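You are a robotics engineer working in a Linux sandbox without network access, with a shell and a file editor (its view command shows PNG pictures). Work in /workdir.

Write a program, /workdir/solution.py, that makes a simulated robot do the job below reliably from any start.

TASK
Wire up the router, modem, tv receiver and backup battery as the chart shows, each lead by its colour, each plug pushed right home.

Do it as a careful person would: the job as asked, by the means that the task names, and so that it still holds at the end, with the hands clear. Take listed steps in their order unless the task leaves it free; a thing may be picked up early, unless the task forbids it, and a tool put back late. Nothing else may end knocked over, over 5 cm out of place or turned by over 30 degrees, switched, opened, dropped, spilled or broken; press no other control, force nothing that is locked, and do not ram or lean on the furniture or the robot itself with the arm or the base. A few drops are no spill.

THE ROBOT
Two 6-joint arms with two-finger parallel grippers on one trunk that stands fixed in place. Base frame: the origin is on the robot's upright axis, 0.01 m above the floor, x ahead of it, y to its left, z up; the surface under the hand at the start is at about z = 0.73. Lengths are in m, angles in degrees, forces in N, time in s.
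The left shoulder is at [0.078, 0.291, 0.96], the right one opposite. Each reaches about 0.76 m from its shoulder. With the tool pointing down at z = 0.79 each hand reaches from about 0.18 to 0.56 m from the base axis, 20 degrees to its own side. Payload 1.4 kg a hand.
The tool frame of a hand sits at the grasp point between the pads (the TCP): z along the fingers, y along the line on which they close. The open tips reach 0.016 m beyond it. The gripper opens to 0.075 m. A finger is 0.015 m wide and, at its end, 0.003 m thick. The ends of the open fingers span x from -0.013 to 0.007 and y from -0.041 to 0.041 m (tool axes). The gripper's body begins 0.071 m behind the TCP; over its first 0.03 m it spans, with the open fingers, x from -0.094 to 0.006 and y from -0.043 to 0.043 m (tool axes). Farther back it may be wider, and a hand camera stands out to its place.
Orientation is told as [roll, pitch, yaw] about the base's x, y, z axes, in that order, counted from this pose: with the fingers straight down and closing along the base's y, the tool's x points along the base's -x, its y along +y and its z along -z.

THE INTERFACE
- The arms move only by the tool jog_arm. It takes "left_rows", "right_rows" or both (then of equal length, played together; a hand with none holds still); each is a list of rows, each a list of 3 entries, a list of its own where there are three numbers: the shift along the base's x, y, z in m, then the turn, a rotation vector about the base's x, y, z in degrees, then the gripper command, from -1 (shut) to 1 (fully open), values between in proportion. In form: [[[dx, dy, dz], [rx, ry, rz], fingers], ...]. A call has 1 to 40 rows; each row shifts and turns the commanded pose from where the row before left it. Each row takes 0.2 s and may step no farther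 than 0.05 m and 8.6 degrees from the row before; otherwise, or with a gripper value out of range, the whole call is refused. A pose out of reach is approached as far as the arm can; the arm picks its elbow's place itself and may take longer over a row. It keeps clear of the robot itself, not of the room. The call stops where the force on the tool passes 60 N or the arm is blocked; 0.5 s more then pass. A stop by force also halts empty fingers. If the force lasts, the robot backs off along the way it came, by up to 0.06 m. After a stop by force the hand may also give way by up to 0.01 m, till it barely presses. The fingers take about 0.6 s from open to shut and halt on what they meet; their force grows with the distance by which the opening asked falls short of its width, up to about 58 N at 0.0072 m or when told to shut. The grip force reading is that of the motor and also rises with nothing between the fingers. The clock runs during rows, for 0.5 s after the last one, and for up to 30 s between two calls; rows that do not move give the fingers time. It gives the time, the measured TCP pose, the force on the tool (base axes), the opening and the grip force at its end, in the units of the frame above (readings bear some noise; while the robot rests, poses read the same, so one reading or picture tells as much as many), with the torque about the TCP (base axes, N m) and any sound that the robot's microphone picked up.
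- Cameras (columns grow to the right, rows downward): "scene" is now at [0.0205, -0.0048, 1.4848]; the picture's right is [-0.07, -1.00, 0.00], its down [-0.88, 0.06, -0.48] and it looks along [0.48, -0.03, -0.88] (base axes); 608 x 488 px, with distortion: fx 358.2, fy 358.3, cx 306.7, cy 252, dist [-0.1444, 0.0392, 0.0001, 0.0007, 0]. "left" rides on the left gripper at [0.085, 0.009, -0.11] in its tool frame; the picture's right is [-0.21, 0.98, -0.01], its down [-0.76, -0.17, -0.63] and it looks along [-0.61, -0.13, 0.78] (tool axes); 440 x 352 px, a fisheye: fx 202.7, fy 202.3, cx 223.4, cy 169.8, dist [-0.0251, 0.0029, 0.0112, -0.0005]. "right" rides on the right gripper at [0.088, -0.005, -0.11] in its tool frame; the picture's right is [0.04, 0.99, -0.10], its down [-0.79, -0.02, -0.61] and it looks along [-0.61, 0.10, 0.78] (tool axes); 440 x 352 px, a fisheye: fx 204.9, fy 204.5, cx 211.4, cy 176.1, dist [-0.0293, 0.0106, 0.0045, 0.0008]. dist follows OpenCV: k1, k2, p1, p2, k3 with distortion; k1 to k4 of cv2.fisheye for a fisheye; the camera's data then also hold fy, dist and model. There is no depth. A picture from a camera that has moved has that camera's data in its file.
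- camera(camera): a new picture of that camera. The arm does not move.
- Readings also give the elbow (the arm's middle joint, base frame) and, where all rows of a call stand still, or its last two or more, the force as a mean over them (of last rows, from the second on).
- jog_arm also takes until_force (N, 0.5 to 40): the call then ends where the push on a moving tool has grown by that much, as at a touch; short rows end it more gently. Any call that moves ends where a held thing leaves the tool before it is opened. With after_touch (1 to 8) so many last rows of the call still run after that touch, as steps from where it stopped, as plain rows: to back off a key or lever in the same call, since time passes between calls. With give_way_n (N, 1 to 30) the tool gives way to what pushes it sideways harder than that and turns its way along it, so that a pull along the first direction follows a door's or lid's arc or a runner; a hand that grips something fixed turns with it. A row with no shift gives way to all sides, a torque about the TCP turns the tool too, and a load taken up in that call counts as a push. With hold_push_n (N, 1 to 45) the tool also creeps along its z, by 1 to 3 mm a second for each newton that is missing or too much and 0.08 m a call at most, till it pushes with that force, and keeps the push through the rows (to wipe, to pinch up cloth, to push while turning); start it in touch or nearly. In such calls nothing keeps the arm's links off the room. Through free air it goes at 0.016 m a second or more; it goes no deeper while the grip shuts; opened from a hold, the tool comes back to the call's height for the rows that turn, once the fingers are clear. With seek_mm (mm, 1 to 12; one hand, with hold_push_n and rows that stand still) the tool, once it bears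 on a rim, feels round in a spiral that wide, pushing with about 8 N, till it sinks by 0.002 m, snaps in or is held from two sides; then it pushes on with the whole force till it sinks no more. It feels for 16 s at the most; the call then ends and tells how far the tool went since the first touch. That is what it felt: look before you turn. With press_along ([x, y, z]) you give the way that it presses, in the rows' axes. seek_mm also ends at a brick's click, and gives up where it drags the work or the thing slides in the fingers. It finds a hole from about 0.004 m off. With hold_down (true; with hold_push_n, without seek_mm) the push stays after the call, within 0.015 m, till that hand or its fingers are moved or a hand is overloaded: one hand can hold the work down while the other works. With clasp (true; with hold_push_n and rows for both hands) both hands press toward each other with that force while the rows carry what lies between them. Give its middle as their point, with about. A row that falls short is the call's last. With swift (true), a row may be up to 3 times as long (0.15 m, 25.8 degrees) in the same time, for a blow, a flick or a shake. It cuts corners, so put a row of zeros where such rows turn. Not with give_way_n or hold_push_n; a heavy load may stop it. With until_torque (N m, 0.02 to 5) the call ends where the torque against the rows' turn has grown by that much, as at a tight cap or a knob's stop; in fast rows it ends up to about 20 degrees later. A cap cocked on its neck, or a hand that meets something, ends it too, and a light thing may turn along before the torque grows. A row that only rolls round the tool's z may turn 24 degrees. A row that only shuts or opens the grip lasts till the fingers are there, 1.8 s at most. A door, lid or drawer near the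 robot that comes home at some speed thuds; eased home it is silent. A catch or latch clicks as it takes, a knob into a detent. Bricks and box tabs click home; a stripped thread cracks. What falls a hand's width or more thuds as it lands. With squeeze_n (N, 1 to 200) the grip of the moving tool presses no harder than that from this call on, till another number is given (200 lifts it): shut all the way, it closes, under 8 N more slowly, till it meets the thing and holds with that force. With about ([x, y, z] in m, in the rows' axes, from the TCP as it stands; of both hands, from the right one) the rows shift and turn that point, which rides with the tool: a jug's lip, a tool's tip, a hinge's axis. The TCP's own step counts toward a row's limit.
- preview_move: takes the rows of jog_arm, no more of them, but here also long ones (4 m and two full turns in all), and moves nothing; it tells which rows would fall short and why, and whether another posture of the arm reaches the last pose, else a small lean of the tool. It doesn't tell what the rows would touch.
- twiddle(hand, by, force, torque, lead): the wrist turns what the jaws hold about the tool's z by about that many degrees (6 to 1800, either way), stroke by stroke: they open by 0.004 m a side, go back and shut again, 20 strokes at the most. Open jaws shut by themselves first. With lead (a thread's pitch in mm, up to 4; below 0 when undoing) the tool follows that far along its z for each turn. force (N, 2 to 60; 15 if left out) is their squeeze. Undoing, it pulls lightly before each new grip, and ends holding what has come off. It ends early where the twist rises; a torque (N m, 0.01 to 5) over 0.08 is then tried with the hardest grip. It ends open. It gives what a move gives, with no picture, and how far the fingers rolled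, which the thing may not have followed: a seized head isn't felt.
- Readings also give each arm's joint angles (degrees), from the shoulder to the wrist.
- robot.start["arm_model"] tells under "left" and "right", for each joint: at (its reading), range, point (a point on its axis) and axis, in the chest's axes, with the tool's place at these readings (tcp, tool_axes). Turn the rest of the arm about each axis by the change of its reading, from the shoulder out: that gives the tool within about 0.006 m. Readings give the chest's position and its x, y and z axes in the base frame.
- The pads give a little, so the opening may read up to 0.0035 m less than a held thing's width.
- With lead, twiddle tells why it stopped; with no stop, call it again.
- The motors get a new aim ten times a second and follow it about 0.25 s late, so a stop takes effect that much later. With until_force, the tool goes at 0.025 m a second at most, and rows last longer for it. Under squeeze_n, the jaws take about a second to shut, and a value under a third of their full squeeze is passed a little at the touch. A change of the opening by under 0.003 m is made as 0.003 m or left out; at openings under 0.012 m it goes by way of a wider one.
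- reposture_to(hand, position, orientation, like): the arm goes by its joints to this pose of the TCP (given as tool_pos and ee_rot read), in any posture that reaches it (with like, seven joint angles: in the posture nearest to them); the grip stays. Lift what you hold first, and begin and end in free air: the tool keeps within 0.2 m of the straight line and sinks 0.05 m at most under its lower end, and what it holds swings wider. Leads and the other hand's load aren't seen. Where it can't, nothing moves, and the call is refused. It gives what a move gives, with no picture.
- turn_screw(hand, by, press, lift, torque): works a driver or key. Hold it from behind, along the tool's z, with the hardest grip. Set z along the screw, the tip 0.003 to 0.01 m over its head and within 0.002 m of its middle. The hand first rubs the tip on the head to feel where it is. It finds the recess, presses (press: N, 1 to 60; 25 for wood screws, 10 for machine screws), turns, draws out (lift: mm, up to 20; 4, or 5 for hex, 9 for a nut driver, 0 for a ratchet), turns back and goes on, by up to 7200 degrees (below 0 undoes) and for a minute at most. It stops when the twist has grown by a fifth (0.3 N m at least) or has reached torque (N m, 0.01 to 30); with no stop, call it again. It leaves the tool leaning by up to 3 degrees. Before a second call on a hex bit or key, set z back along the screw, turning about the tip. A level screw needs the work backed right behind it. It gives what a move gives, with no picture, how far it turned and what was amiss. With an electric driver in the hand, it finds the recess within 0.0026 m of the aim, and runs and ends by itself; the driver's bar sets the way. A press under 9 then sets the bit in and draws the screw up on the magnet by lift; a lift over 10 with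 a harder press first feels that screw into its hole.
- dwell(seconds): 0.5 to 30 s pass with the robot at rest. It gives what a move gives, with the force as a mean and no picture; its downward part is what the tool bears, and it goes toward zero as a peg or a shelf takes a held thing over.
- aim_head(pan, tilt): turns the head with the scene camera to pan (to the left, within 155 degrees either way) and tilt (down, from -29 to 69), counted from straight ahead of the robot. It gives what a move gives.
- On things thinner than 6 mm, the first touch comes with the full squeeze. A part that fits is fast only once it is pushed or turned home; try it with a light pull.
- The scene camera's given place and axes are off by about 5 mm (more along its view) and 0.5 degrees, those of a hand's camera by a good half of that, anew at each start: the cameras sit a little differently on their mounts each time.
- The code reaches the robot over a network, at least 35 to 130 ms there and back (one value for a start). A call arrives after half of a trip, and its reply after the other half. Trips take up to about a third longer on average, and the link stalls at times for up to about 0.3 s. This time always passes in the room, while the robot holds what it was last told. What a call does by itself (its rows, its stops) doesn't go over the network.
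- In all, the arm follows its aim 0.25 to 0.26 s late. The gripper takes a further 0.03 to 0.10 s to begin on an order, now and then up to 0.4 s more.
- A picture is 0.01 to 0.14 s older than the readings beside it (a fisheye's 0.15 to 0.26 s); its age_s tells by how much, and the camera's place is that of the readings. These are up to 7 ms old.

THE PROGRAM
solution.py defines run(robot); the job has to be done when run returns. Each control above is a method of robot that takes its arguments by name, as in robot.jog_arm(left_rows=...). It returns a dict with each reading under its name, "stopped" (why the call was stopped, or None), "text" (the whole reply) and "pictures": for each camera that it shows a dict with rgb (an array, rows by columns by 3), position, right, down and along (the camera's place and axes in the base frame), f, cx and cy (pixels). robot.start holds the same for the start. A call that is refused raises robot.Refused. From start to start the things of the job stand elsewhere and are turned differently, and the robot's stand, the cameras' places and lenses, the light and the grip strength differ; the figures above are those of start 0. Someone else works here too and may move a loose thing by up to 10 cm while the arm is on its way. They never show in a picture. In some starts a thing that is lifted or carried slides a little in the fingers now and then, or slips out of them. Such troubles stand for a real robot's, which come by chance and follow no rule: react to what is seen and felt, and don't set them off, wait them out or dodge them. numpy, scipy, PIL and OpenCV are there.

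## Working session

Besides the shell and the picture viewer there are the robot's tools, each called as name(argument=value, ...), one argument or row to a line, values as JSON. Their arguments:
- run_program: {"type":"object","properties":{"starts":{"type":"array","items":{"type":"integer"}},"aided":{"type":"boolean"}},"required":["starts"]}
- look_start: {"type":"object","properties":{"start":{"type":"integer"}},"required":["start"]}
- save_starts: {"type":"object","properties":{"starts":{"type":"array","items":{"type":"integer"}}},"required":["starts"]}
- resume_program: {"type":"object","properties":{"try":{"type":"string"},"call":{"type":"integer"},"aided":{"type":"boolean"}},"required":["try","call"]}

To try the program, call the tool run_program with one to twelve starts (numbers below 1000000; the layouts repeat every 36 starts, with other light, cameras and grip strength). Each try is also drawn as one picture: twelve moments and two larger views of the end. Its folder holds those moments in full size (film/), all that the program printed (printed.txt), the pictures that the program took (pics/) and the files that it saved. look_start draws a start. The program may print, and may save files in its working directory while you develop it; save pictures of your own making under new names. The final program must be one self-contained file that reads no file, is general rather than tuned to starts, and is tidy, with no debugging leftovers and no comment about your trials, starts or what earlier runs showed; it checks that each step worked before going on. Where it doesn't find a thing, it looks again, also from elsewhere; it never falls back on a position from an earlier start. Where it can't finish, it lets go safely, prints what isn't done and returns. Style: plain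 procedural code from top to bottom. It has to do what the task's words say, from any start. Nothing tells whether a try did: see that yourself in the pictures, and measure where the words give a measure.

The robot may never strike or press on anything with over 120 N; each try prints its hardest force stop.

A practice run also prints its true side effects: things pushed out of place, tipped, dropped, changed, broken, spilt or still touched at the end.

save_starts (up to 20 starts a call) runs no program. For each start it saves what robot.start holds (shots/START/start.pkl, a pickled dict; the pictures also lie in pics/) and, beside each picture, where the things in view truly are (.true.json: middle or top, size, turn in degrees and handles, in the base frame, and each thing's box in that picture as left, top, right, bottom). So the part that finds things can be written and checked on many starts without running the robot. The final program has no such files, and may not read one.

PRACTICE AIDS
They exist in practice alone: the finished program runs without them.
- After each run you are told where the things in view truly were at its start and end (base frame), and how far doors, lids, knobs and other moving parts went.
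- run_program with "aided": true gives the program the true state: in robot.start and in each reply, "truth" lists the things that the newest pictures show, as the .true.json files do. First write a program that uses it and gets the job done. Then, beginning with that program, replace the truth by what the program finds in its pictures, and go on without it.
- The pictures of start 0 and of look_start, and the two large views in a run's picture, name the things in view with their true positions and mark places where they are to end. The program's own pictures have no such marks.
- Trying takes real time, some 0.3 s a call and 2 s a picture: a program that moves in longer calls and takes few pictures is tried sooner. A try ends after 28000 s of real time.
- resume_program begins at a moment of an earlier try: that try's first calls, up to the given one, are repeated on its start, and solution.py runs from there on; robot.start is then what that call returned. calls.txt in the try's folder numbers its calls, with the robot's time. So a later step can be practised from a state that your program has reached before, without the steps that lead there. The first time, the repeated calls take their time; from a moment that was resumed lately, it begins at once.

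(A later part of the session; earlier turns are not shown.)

```bash
cd /workdir/dev; cat build.py wrap.py xr.py x7.py show.sh ins.py; ls /workdir /workdir/dev
```

```text
import sys,glob,pickle,base64
src=''.join(open(f).read() for f in sorted(glob.glob('/workdir/dev/src/*.py'))).rstrip()+'\n'
clean=''.join(l for l in src.splitlines(True) if not l.rstrip().endswith('# DEV'))
open('/workdir/dev/lib.py','w').write(src+'def note(*a): print(*a)\n')
a=sys.argv[1:]
extra=''
for x in list(a):
    if ':' in x:
        a.remove(x);r,i=x.split(':');i=int(i)
        L=pickle.load(open(f'/workdir/runs/{r}/log.pkl','rb'))
        assert L[i][0]=='camera',[(k,L[k][0]) for k in range(i-3,i+4)]
        extra=f"\n_SNAP={base64.b64encode(pickle.dumps(L[i][3]))!r}\n"+'''
def resume(robot):
    import base64
    _JOB[0]=SimpleNamespace(**_pk.loads(base64.b64decode(_SNAP)));_JOB[0].robot=robot;_JOB[0].reach={}
    return _JOB[0]
'''
if a:
    if a[0]=='final': open('/workdir/solution.py','w').write(clean)
    else: open('/workdir/solution.py','w').write(src+'\n\n'+''.join(open('/workdir/dev/'+f).read() for f in a if f!='dev')+open('/workdir/dev/wrap.py').read()+extra)


import pickle as _pk, sys as _sys, traceback as _tb, copy as _cp
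np.set_printoptions(precision=2,suppress=True,linewidth=200)
_JOB=[None]
class _Log:
    def __init__(s,robot):
        s.r=robot; s.log=[('start',{},dict(robot.start),None,'')]; s.start=robot.start; s.Refused=robot.Refused
    def __getattr__(s,n):
        f=getattr(s.r,n)
        def g(**k):
            r=f(**k); j=_JOB[0]; snap=None
            if j is not None:
                snap=_cp.deepcopy({a:b for a,b in vars(j).items() if a not in('robot','scene','reach')}) if n=='camera' else {'aim':dict(j.aim)}
            e=dict(r)
            if n=='camera': e['pictures']={c:{a:b for a,b in p.items() if a!='rgb'}|{'png':cv2.imencode('.png',p['rgb'])[1]} for c,p in r['pictures'].items()}
            s.log.append((n,k,e,snap,'/'.join(x.name for x in _tb.extract_stack()[-7:-1])))
            return r
        return g
_run=run; _begin=begin; _print=print; _OUT=[None]
def begin(robot):
    _JOB[0]=_begin(robot); return _JOB[0]
def note(*a):
    j=_JOB[0]; _print(f"[{len(j.robot.log)-1} {j.state['clock']}]" if j else '',*a,file=_OUT[0],flush=True)
def print(*a):
    note('PRINT',*a); _print(*a)
def run(robot):
    R=_Log(robot); _OUT[0]=open('out.txt','w')
    try: _run(R)
    except Exception: note(_tb.format_exc()); raise
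    finally:
        _pk.dump(R.log,open('log.pkl','wb')); _OUT[0].close()
U6=np.repeat([MM,DEG],3)
def dev_plug(job,h):
    s=job.state
    P=[t for t in s.get('truth',[]) if 'plug' in t['name']]
    t=min(P,key=lambda t:np.linalg.norm(np.subtract(t['centre'],s[h+'_tool_pos'])),default=None)
    q=joints_now(job,h)
    F=np.linalg.lstsq(np.transpose([lead_for(job,h,q,f,tips_in_tool(0)[:3,3])/FRICTION for f in np.eye(3)]),lag_of(job,h)/FRICTION,rcond=None)[0]
    return f"F{F.round(1)} w{s[h+'_grip_width']/MM:.1f}"+(f" T{t['centre']} {t['yaw']} {t.get('tilt')}" if t else '')
def dev_view(job,p):
    v=p.view;im=np.uint8(np.clip(v.rgb*140,0,255))
    a=(p.place-v.grid[0,0])[1::-1]/v.cell;b=a+np.array([np.sin(p.heading),np.cos(p.heading)])*30
    cv2.line(im,tuple(np.int32(a*16)),tuple(np.int32(b*16)),(255,0,255),1,cv2.LINE_AA,4)
    job.robot.log[-1][2]['view']=cv2.imencode('.jpg',im[::-1,::-1,::-1])[1]
    note('    see',p.kind,(p.place[:2]/MM).round(1),round(wrapped(p.heading)/DEG),'score',round(getattr(p,'score',0),2),'crowd',round(float(crowding(p,-22,24)),2))
ROUNDS = 22
_finish=finish
def finish(job):
    _finish(job)
    h='left'
    note('RP lag0',lag_of(job,h)/DEG)
    job.state=job.robot.jog_arm(left_rows=[[[0.02,0,0.01],[0,0,5],0.0]])
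    note('RP lag1',lag_of(job,h)/DEG)
    try:
        a=job.aim[h]
        job.state=job.robot.reposture_to(hand=h,position=a[:3,3].tolist(),orientation=Rotation.from_matrix(a[:3,:3]@FINGERS_DOWN).as_euler('xyz',degrees=True).tolist(),like=job.state[h+'_joint angles'])
        note('RP lag2',lag_of(job,h)/DEG,job.state['text'][-300:].replace('\n',' | '))
        q=joints_for(h,a)
        for s in(1,-1):
            aim_at(job,h,q+s*4*DEG,q);note('RP lag3',lag_of(job,h)/DEG)
    except job.robot.Refused as e: note('RP refused',e)
def go(job,h,goal,stride=0.03,by=()):
    move(job,h,*path_between(job,h,tool_now(job,h),goal,by),stride=stride)
def high(job,h,place,roll,tilt):
    b=bearing(job,h,place)
    for p in np.arange(0,60,3)*DEG:
        pose=make_pose(place,rot_z(b)@rot_y(-p)@rot_z(roll))@inverse(tips_in_tool(tilt))
        if leeway(job,h,pose)>2*DEG: break
    return pose,round(p/DEG)
def belly(job,colour,hand,H,lay,watch=True):
    job.scene=head_view(job);H*=DEG
    end=max(loose_ends(job,colour),key=lambda e:len(e.path));n=int(np.linalg.norm(end.path[20:]-end.other.place,axis=1).argmin())+20
    opts=[]
    for k in range(6,n-6):
        spot=SimpleNamespace(colour=colour,kind='lead',view=job.scene,place=end.path[k],heading=end.ways[k-1:k+3].mean()+np.pi*(k>n/2))
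        for tilt in (15,33,42):
            g=grip_on(job,hand,spot,False,tilt*DEG,4*MM)
            if abs(k-n/2)>5 and crowding(spot,-9,9)<.1 and can_stand(job,hand,grip_pose(g,0),filled(job)): opts.append((abs(k-n/2)+tilt/20,k,g))
    _,k,grip=min(opts,key=lambda o:o[0]);e=end if k<n/2 else end.other
    v=(end.place+end.other.place)/2-end.path[n//2];H0=np.arctan2(v[1],v[0])
    note(colour,n,k,grip.tilt/DEG,look_closer(job,end,grip),take(job,grip))
    o='right' if hand=='left' else 'left';s=SIDE[hand]
    if watch: move(job,o,*path_between(job,o,tool_now(job,o),tool_for([-0.1,-0.12*s,0.1],75*s*DEG,20*DEG),()))
    p0,hd,_=stance_of(tool_now(job,hand));L=n*TRACE_STEP/2;top=L+abs(k-n/2)*TRACE_STEP+0.04
    mid=(end.place+end.other.place)/2
    p1=np.r_[(0.7*mid+0.3*p0)[:2],top];r0=wrapped(hd-bearing(job,hand,p0))
    rel=wrapped(hd-H0)
    pe=np.r_[lay,0]+rot_z(H-H0)@((p0-mid)*[1,1,0]);p2=pe+direction(H)*(L-0.02)+[0,0,top]
    P=[high(job,hand,p0+(p1-p0)*[1-np.cos(a),1-np.cos(a),np.sin(a)],r0,grip.tilt) for a in np.linspace(15,90,6)*DEG]
    note([p for _,p in P]);move(job,hand,*[p for p,_ in P],stride=0.03);look(job,'scene')
    if watch: look(job,o)
    re=wrapped(H+rel-bearing(job,hand,pe));he=re+bearing(job,hand,pe);roll=lambda p:np.clip(he-bearing(job,hand,p),-112*DEG,112*DEG)
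    P=[high(job,hand,p1+(p2-p1)*a,r0+a*(roll(p2)-r0),grip.tilt) for a in np.linspace(.1,1,8)]
    note([p for _,p in P],re/DEG,roll(p2)/DEG);move(job,hand,*[p for p,_ in P],stride=0.02);look(job,'scene')
    if watch: look(job,o);park(job,o)
    P=[pe+(p2-pe)*[1-np.sin(a),1-np.sin(a),np.cos(a)**1.3] for a in np.linspace(10,89.9,9)*DEG]
    move(job,hand,*[high(job,hand,p,roll(p),grip.tilt)[0] for p in P],stride=0.02);look(job,hand)
    let_go(job,hand)
def finish(job):
    job.state=job.robot.start
    belly(job,'red','left',65,[-0.09,0.22])
    belly(job,'yellow','right',65,[-0.09,-0.2],False)
    belly(job,'blue','left',-50,[-0.07,0.36],False)
    job.scene=head_view(job)
    note([(t['name'],t['centre'],t.get('yaw'),t.get('tilt')) for t in job.robot.log[-1][2]['truth'] if 'network' in t['name'] or 'flat' in t['name']])
#!/bin/bash
# show.sh run from to [grep -v pattern]
awk -v a=$2 -v b=$3 '{n=substr($1,2)+0; if(n>=a&&n<=b) print}' /workdir/runs/$1/out.txt | sed -E 's/np.float(64|32)//g; s/array//g; s/ +/ /g; s/\[ /[/g; s/^\[([0-9]+) [0-9.]+\]/\1/; s/\. /.0 /g' | grep -vE "${4:-zzzz}" | cut -c1-${W:-150}
import sys,re
for r in sys.argv[1:]:
    cur=None;col='';sh='';fl=''
    for l in open(f'/workdir/runs/{r}/out.txt'):
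        if not l.startswith('['): continue
        i=l[1:].split()[0];t=l.split(']',1)[1];v=[[round(float(x)) for x in g.split()[:3]] for g in re.findall(r'\[([-0-9. e+]+)\]',t)]
        w=t.split()
        if w[0]=='NEXT': col=w[1]
        if w[0]=='down:': fl=w[2]
        if w[0]=='shut:': sh=f'fl{fl} w{w[2]} a{w[4]} t{w[-1]}'
        if w[0]=='sight':
            if cur is None: cur=f'{i} {col} {sh} t{w[-1]}'
            cur+=' |';n=0
        if cur is None: continue
        if w[0]=='light': cur+=f' L{v[0]}';last=v[0]
        if w[0]=='feel': n+=1;last=v[0]
        if w[0]=='push':
            if w[1]=='6' and n: cur+=f' f{n}{last}';n=0
            p=f' P{w[1]},{w[2]},{w[3]}'
        if w[0]=='rest': cur+=f'{p} R{v[0]}'
        if w[0] in('IN','lay'): print((cur+(f' f{n}' if n else '')+' '+w[0]).replace(', ',','));cur=None
/workdir:
dev
pics
runs
shots
solution.py
start0

/workdir/dev:
a.py
all.py
base0.py
base1.py
build.py
d1.py
d2.py
d3.py
d4.py
d5.py
d6.py
d7.py
d8.py
d9.py
e1.py
ed.py
f1.py
f2.py
geo.py
h1.py
h2.py
h3.py
heads.py
held_016.pkl
hv.py
ins.py
k1.py
k2.py
k3.py
k4.py
k5.py
kin.py
kin0.py
l1.py
l2.py
last.sh
lib.py
m1.py
m2.py
m3.py
marks0.py
mont.py
mounts016.pkl
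old_40_plugs.py
ov.py
show.sh
src
src016
src018
t1.py
t2.py
tv.py
wrap.py
x1.py
x2.py
x3.py
x4.py
x5.py
x6.py
x7.py
xc.py
xh.py
xr.py
```

```bash
cd /workdir/dev; ls ../runs | tail -22; python3 ins.py $(ls ../runs | grep -E '^01[78]'); cat x5.py | head -60; cat ed.py
```

```text
006_start0
007_start0
008_start0
009_start0
010_start0
011_start0
012_start0
013_start0
014_start0
015_start0
016_start0
016_start4
018_start36
018_start38
018_start39
018_start41
019_start36
020_start36
021_start36
022_start38
023_start38
024_start38
42 green fl1.2 w12.0 a12.7 t90 t91 | L[5,0,2] P18,0,-3 R[10,1,0] | L[13,-4,1] P18,0,-3 R[14,-5,0] lay
95 green fl1.9 w12.0 a8.6 t90 t91 | L[4,1,2] P18,0,-3 R[9,1,0] | L[5,1,2] f10[4,-2,-1] P18,0,-3 R[10,-3,0] lay
156 green fl1.5 w12.0 a9.7 t90 t91 | L[3,-2,0] P18,0,-3 R[8,0,-1] | L[4,-2,0] f9[5,-3,0] P18,0,-3 R[9,-2,-2] lay
217 green fl1.7 w11.8 a9.4 t90 t91 | L[4,-2,2] P18,0,-3 R[9,0,0] | L[5,-2,2] f9[5,-1,2] P18,0,-3 R[10,-2,1] lay
276 green fl1.2 w12.0 a11.0 t90 t91 | L[4,0,1] P18,0,-3 R[9,0,0] | L[5,-1,2] f11[6,-3,-1] P18,0,-3 R[11,-3,-1] lay
337 green fl1.6 w12.0 a10.3 t90 t91 | L[3,-1,1] P18,0,-3 R[8,1,-1] | L[4,-1,2] f27[3,1,1] P18,0,-3 R[3,5,4] lay
436 red fl0.3 w12.0 a9.1 t90 t91 | L[4,-1,0] P18,0,-3 R[9,0,0] | L[5,-1,1] f36 lay
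510 red fl1.1 w12.0 a9.7 t90 t91 | L[4,-1,0] P18,0,-3 R[9,0,0] | L[6,-2,1] f36 lay
585 red fl2.0 w12.1 a7.9 t90 t91 | L[4,-1,0] P18,0,-3 R[10,-1,0] | L[1,1,-1] f36 lay
660 red fl1.2 w12.0 a10.3 t90 t91 | L[2,0,0] f2[3,1,0] P18,0,-3 R[8,0,-1] | L[10,3,2] f36 lay
764 yellow fl0.3 w14.2 a12.8 t91 t91 | L[8,1,3] P18,0,-3 R[5,2,-2] | L[7,2,3] f12[7,-1,3] P18,0,-3 R[7,-3,0] lay
822 yellow fl1.2 w14.2 a9.5 t90 t90 | L[4,-5,2] P18,0,0 R[2,-6,2] | L[6,0,4] P18,0,-3 R[3,1,6] lay
865 yellow fl0.8 w14.1 a10.3 t92 t93 | L[4,1,2] P18,0,-3 R[11,1,-1] | L[4,0,1] f11[3,-1,2] P18,0,-3 R[3,-3,-2] lay
921 yellow fl1.1 w14.2 a10.1 t90 t91 | L[4,-1,1] P17,-4,0 R[16,1,1] IN
947 yellow fl2.4 w14.2 a9.2 t87 t88 | L[7,1,2] P18,0,3 R[18,1,0] IN
39 green fl0.4 w11.5 a9.6 t91 t91 | L[3,1,1] P13,0,0 R[12,2,0] IN
61 green fl1.0 w11.8 a8.1 t90 t90 | L[4,1,1] P10,0,0 R[14,0,-1] IN
104 yellow fl0.8 w14.1 a12.1 t90 t91 | L[6,2,2] P13,0,0 R[19,0,1] IN
126 yellow fl0.7 w14.1 a10.2 t90 t91 | L[6,-1,1] P10,0,0 R[17,2,1] IN
170 red fl0.7 w11.5 a12.8 t90 t90 | L[6,-3,0] P10,0,0 R[14,-1,-1] IN
50 green fl2.3 w12.1 a8.7 t90 t91 | L[5,0,2] P13,0,0 R[14,-1,-1] IN
83 green fl0.8 w11.9 a12.0 t90 t91 | L[5,3,1] P10,0,0 R[14,1,0] IN
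184 red fl0.0 w11.9 a12.6 t90 t91 | L[2,0,1] f1[3,3,1] P13,0,0 R[10,-1,0] IN
276 black fl-0.8 w12.1 a10.7 t90 t90 | L[-6,2,-6] f2[-2,8,-3] P18,0,-3 R[4,4,-3] | L[2,1,-1] f9[6,1,1] P18,0,-3 R[5,1,0] lay
335 black fl0.2 w12.1 a13.1 t90 t91 | L[2,-1,-1] f36 lay
390 black fl0.7 w12.1 a10.1 t90 t91 | L[3,-1,-1] P10,0,0 R[12,0,-1] IN
39 green fl1.7 w11.9 a10.8 t90 t91 | L[5,0,3] P18,0,-3 R[12,0,0] | L[6,0,3] f15[8,-4,-6] P18,0,-3 R[12,-3,-4] lay
106 green fl2.2 w11.8 a9.8 t90 t91 | L[4,0,0] P18,0,-3 R[10,1,0] | L[12,-3,1] f14[13,-4,1] P18,0,-3 R[14,-3,1] lay
173 green fl1.6 w11.8 a12.3 t90 t91 | L[4,0,3] P18,0,-3 R[10,0,0] | L[4,1,2] f36 lay
246 green fl1.6 w11.8 a12.1 t90 t91 | L[4,-2,0] P18,0,-3 R[9,0,0] | L[4,-1,2] f36 lay
321 green fl0.9 w11.8 a13.8 t90 t91 | L[3,0,2] P18,0,-3 R[8,1,0] | L[4,1,0] f36 lay
395 green fl0.8 w11.8 a12.1 t90 t91 | L[5,1,1] P18,0,-3 R[10,1,0] | L[4,0,1] f36 lay
570 yellow fl1.0 w14.3 a10.0 t90 t92 | L[2,-2,-1] f1[3,2,-1] P18,0,-3 R[16,0,0] IN
def run(robot):
    job=resume(robot);h,i,kind=CASE;S=socket(job,i)
    job.bias, job.friction = dict.fromkeys(SIDE, np.zeros(6)), dict.fromkeys(SIDE, 0.8 * FRICTION)
    relax(job,h)
    T=place_hand(job,h,look(job,h));show(job,h,'home')
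    plug=SimpleNamespace(kind=kind,held=inverse(T)@make_pose(S-[.0145,0,0]))
    note('held',step_between(np.eye(4),inverse(tips_in_tool(TILT))@plug.held)/U6)
    N=nose_of(job,plug);T0=tool_now(job,h)
    def out():
        T0=tool_now(job,h)
        for F in range(2,22,2):
            if (tool_now(job,h)@N)[0,3]<-.002: break
            press(job,h,shifted(T0,(tool_now(job,h)-T0)[:3,3]*[1,0,0]),[-F,0,0],N[:3,3])
        return F
    note('pulled',out(),job.state.get('heard'))
    def nose():
        T=place_hand(job,h,look(job,h));return T,((T@N)[:3,3]-S)/MM
    rng=np.random.default_rng(1)
    for dy,dz in ((0,0),(0,0),(0,0),(0,2),(0,-2),(2,0),(-2,0),(0,3),(0,-3),(3,0),(-3,0),(2,2),(-2,-2),(0,4),(0,-4),(0,0)):
        G=make_pose(S+np.array([-7,dy,dz])*MM)@inverse(N)
        settle(job,h,G,1.5*MM)
        T,n0=nose();C=tool_now(job,h)@inverse(T)
        G=C@shifted(G,[.008,0,0]);q=joints_to_read(job,h,G)
        ease(job,h,G,lead_for(job,h,q,[1,0,0],N[:3,3]),.003)
        T,n1=nose()
        ease(job,h,tool_now(job,h),lead_for(job,h,q,[4,0,0],N[:3,3]))
        T,n2=nose()
        q=joints_now(job,h)+job.bias[h]
        aim_at(job,h,*[q+lead_for(job,h,q,[3,a*.7*np.cos(k*1.05),a*np.sin(k*1.05)],N[:3,3]) for k,a in enumerate(np.r_[np.linspace(2,5,18),np.linspace(5,0,6)])],stride=.05)
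        T,n3=nose()
        note((dy,dz),n0.round(1),n1.round(1),n2.round(1),n3.round(1),job.state.get('heard',''))
        relax(job,h);out()
    note(job.bias[h]/FRICTION,job.friction[h]/FRICTION)
def sub(f,a,b):
    f='/workdir/dev/src/'+f;s=open(f).read(); assert s.count(a)>=1,(f,a); open(f,'w').write(s.replace(a,b,1))
def put(f,name,text):
    """replace a top-level function"""
    import re
    f='/workdir/dev/src/'+f;s=open(f).read();a=s.index(f'def {name}(');m=re.search(r'\n\n\n|\Z',s[a:])
    open(f,'w').write(s[:a]+(text.strip('\n')+'\n\n\n' if text.strip() else '')+s[a+m.end():])
```

```bash
cd /workdir/dev; W=95 ./show.sh 018_start36 764 780 'feel'; W=95 ./show.sh 018_start36 822 880 'feel|see|down|grip|shut'|head -42;  W=95 ./show.sh 018_start36 921 936;  W=95 ./show.sh 018_start39 276 292 'feel'
```

```text
764 sight [-0.44 0.0 0.56 -0.2 -0.11 -0.06] nose [-13.37 1.62 9.66] F[7.7 0.3 -13.6] w13.2 T[0.
766 touch [3.7 0.4 -0.1]
767 light [7.5 0.8 2.6]
768 push 6 0 0 [7.05 2.28 2.24 -0.28 -1.34 0.48] F[14.4 -0.1 -13.8] w13.2 T[0.445, -0.28, 0.76]
769 push 10 0 0 [6.87 1.9 1.9 -0.13 -1.34 0.09] F[18.2 0.5 -13.9] w13.2 T[0.445, -0.28, 0.76] 8
770 push 13 0 0 [6.82 0.35 1.84 -0.35 -1.41 -0.14] F[21.2 0.4 -14.1] w13.2 T[0.445, -0.28, 0.76
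771 push 16 0 0 [6.75 -0.17 1.67 -0.39 -1.37 0.53] F[24.0 0.4 -14.1] w13.2 T[0.445, -0.28, 0.76
772 push 18 0 0 [6.55 -0.1 1.73 -0.27 -1.32 0.37] F[26.3 0.7 -14.7] w13.2 T[0.445, -0.28, 0.76]
773 push 17 4 0 [6.38 0.07 0.67 -0.24 2.52 0.12] F[20.6 0.5 -9.8] w13.2 T[0.445, -0.28, 0.762] 
774 push 17 -4 0 [6.52 0.36 -0.23 -0.68 -5.15 0.4 ] F[26.6 0.2 -14.8] w13.2 T[0.445, -0.28, 0.7
775 push 18 0 3 [6.93 0.45 -1.1 -0.12 -1.94 3.52] F[20.2 0.2 -6.6] w13.2 T[0.445, -0.281, 0.758
776 push 18 0 -3 [6.02 -0.31 -1.32 -0.44 -1.29 -2.56] F[24.1 0.3 -12.9] w13.2 T[0.445, -0.278, 
778 rest [5.0 1.9 -1.5] F[3.5 -0.1 -5.2] w13.2 T[0.442, -0.279, 0.757] 86.0 92
780 sight [0.08 -1.19 0.86 0.04 -0.26 -0.07] nose [-8.18 2.92 3.16] F[3.5 0.2 -4.4] w13.2 T[0.4
822 sight [1.84 -0.44 1.62 0.24 -0.05 -0.17] nose [-20.35 6.72 12.39] F[3.0 0.8 -5.1] w13.2 T[0
825 touch [-0.2 -2.9 -0.1]
826 light [4.0 -5.2 1.8]
827 push 6 0 0 [4.81 -6.59 2.52 -0.48 -0.9 -0.19] F[7.8 0.5 -0.2] w13.2 T[0.46, 0.06, 0.761] 88
828 push 10 0 0 [4.91 -7.84 1.96 -0.68 -0.91 -0.15] F[11.5 0.9 -1.1] w13.2 T[0.46, 0.06, 0.761]
829 push 13 0 0 [5.28 -8.72 1.57 -0.78 -1.06 -0.07] F[14.1 1.0 -1.0 ] w13.2 T[0.46, 0.06, 0.761
830 push 16 0 0 [5.38 -9.3 1.39 -0.69 -1.12 -0.07] F[16.9 1.0 -1.3] w13.2 T[0.46, 0.06, 0.761] 
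831 push 18 0 0 [5.28 -10.0 0.87 -0.58 -1.14 -0.22] F[18.7 0.9 -1.4] w13.2 T[0.46, 0.06, 0.761]
833 rest [2.2 -6.2 2.4] F[1.6 0.5 -2.1] w13.2 T[0.459, 0.058, 0.762] 88.0 91
835 sight [0.01 0.86 0.58 0.07 -0.11 0.08] nose [-8.38 -3.13 2.91] F[0.5 0.7 0.5] w13.2 T[0.448
838 touch [0.8 -0.1 0.2]
839 light [5.8 -0.4 4.1]
840 push 6 0 0 [6.22 -1.52 4.68 -0.46 -3.14 -0.0 ] F[7.3 0.7 0.6] w13.2 T[0.46, 0.066, 0.762] 8
841 push 10 0 0 [6.65 -2.9 4.91 -0.58 -3.5 -0.07] F[11.8 1.0 -1.9] w13.2 T[0.46, 0.066, 0.762] 
842 push 13 0 0 [6.82 -3.96 4.5 -0.68 -3.56 -0.09] F[14.5 1.2 -2.1] w13.2 T[0.46, 0.066, 0.762]
843 push 16 0 0 [7.23 -4.67 4.39 -0.68 -3.51 -0.16] F[17.3 1.2 -1.9] w13.2 T[0.46, 0.066, 0.762
844 push 18 0 0 [7.55 -5.23 4.54 -0.74 -3.61 -0.09] F[19.1 1.2 -2.0 ] w13.2 T[0.46, 0.066, 0.76
845 push 17 4 0 [6.94 -4.95 3.13 -0.17 0.45 -0.14] F[17.8 0.3 -4.1] w13.2 T[0.46, 0.066, 0.764]
846 push 17 -4 0 [7.03 -4.67 5.44 -0.02 -6.98 -0.4 ] F[17.7 0.6 0.5] w13.2 T[0.46, 0.066, 0.76]
847 push 18 0 3 [7.27 -5.39 4.01 -0.42 -3.95 2.57] F[17.3 -0.1 -0.6] w13.2 T[0.46, 0.064, 0.762
848 push 18 0 -3 [6.58 -4.97 3.87 0.15 -3.02 -2.65] F[18.6 0.2 -3.3] w13.2 T[0.46, 0.067, 0.762
850 rest [3.0 0.7 5.9] F[2.3 0.9 -2.5] w13.2 T[0.459, 0.066, 0.763] 86.0 93
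851 lay at [-101.0 125.] from 101 to 80 cost 0.9
852 laid F[1.8 2.9 -5.4] w13.2 T[0.382, 0.111, 0.747] 167.0 90
856 NEXT yellow network [-64.0 -232.] -48 0.78 L 42 to MODEM LAN 4
865 sight [-0.45 -1.48 0.94 -0.02 0.02 -0.18] nose [-14.17 2.11 10.75] F[8.8 0.3 -15.6] w13.2 T
868 touch [-2.7 -0.2 -2.0 ]
869 light [4.1 1.3 2.3]
870 push 6 0 0 [3.62 0.89 1.73 0.01 -0.95 -0.36] F[15.6 0.1 -15.0 ] w13.2 T[0.445, -0.282, 0.76
871 push 10 0 0 [3.77 -0.0 1.71 -0.04 -1.47 -0.16] F[18.8 0.1 -14.5] w13.2 T[0.445, -0.282, 0.7
872 push 13 0 0 [3.27 -0.5 1.43 -0.07 -1.43 -0.15] F[21.5 0.0 -14.5] w13.2 T[0.445, -0.282, 0.7
873 push 16 0 0 [3.05 -0.41 1.04 -0.1 -1.42 -0.14] F[24.1 -0.0 -14.2] w13.2 T[0.445, -0.282, 0.
874 push 18 0 0 [2.99 -0.45 1.18 -0.03 -1.4 -0.07] F[25.8 0.0 -14.5] w13.2 T[0.445, -0.282, 0.7
875 push 17 4 0 [2.57 -0.41 1.03 -0.05 2.17 -0.07] F[21.3 0.0 -11.4] w13.2 T[0.445, -0.282, 0.7
876 push 17 -4 0 [5.03 -0.4 -0.4 -0.24 -5.08 -0.13] F[25.6 -0.4 -12.4] w13.2 T[0.447, -0.282, 0
877 push 18 0 3 [9.6 -0.29 -2.07 -0.11 -2.71 2.89] F[18.7 -0.1 -4.9] w13.2 T[0.451, -0.283, 0.7
878 push 18 0 -3 [9.61 -0.45 -2.65 -0.3 -1.63 -2.81] F[23.6 -0.1 -12.1] w13.2 T[0.452, -0.281, 
880 rest [11.1 0.8 -1.4] F[4.1 -0.2 -5.8] w13.2 T[0.452, -0.281, 0.757] 85.0 94
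921 sight [0.32 -1.34 1.2 -0.05 0.03 -0.18] nose [-13.39 0.43 9.69] F[7.8 0.3 -13.6] w13.2 T[0.
924 touch [-1.9 -0.9 -3.3]
925 light [4.5 -0.6 0.9]
926 push 6 0 0 [5.84 -0.24 -1.38 0.18 -0.39 -0.19] F[12.2 -0.1 -10.4] w13.2 T[0.448, -0.282, 0.
927 push 10 0 0 [8.07 -0.12 -1.47 -0.11 -0.87 0.15] F[16.2 -0.1 -11.3] w13.2 T[0.451, -0.282, 0
928 push 13 0 0 [9.83 -0.63 -1.85 0.01 -0.49 -0.12] F[17.9 0.3 -10.6] w13.2 T[0.452, -0.282, 0.
929 push 16 0 0 [10.25 -0.79 -2.03 -0.08 -0.35 -0.09] F[21.3 -0.0 -11.5] w13.2 T[0.453, -0.282,
930 push 18 0 0 [10.59 -0.91 -2.27 -0.01 -0.41 -0.03] F[23.2 0.1 -11.7] w13.2 T[0.453, -0.282, 
931 push 17 4 0 [10.53 -0.75 -2.69 0.32 3.27 0.1 ] F[20.3 0.2 -9.8] w13.2 T[0.454, -0.282, 0.75
932 heard snap
932 push 17 -4 0 [15.24 -0.03 -0.01 -0.02 -4.54 0.0 ] F[23.3 -0.2 -8.6] w13.2 T[0.458, -0.282, 
934 rest [16.4 0.9 0.8] F[4.5 0.0 -6.1] w13.2 T[0.458, -0.282, 0.758] 88.0 93
934 IN MODEM LAN yellow network right off [2.4 0.9 0.8]
276 sight [0.88 -0.71 0.67 0.14 -0.54 -0.1 ] nose [-13.69 7.63 7.48] F[3.6 0.1 -6.5] w11.2 T[0.
279 touch [-6.4 1.1 -6.7]
280 light [-5.7 1.9 -6.0 ]
283 push 6 0 0 [2.44 4.81 -3.78 -0.58 3.31 -0.45] F[6.5 0.2 -2.3] w11.2 T[0.459, -0.129, 0.758]
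284 push 10 0 0 [5.01 4.38 -4.09 -0.18 3.42 -0.22] F[10.6 -0.2 -2.9] w11.0 T[0.462, -0.13, 0.75
285 push 13 0 0 [4.43 4.66 -4.73 -0.33 4.37 0.25] F[14.5 -0.1 -4.2] w11.0 T[0.462, -0.13, 0.758
286 push 16 0 0 [4.23 4.82 -4.84 -0.26 4.36 0.16] F[18.5 0.4 -5.2] w11.0 T[0.462, -0.13, 0.758]
287 push 18 0 0 [3.93 4.86 -5.09 -0.19 4.42 0.11] F[20.5 0.3 -5.2] w11.0 T[0.462, -0.13, 0.758]
288 push 17 4 0 [4.69 4.87 -5.55 -0.19 7.83 0.21] F[17.4 0.1 -3.3] w11.0 T[0.462, -0.13, 0.76] 
289 push 17 -4 0 [3.93 4.62 -5.62 -0.77 0.94 0.09] F[19.7 0.1 -2.5] w11.0 T[0.462, -0.13, 0.757
290 push 18 0 3 [4.5 4.93 -5.64 -0.12 3.62 2.98] F[18.6 -0.3 -3.6] w11.0 T[0.462, -0.131, 0.758
291 push 18 0 -3 [3.95 4.56 -5.63 0.11 3.6 -2.72] F[18.2 -0.3 -3.0 ] w11.0 T[0.462, -0.129, 0.7
```

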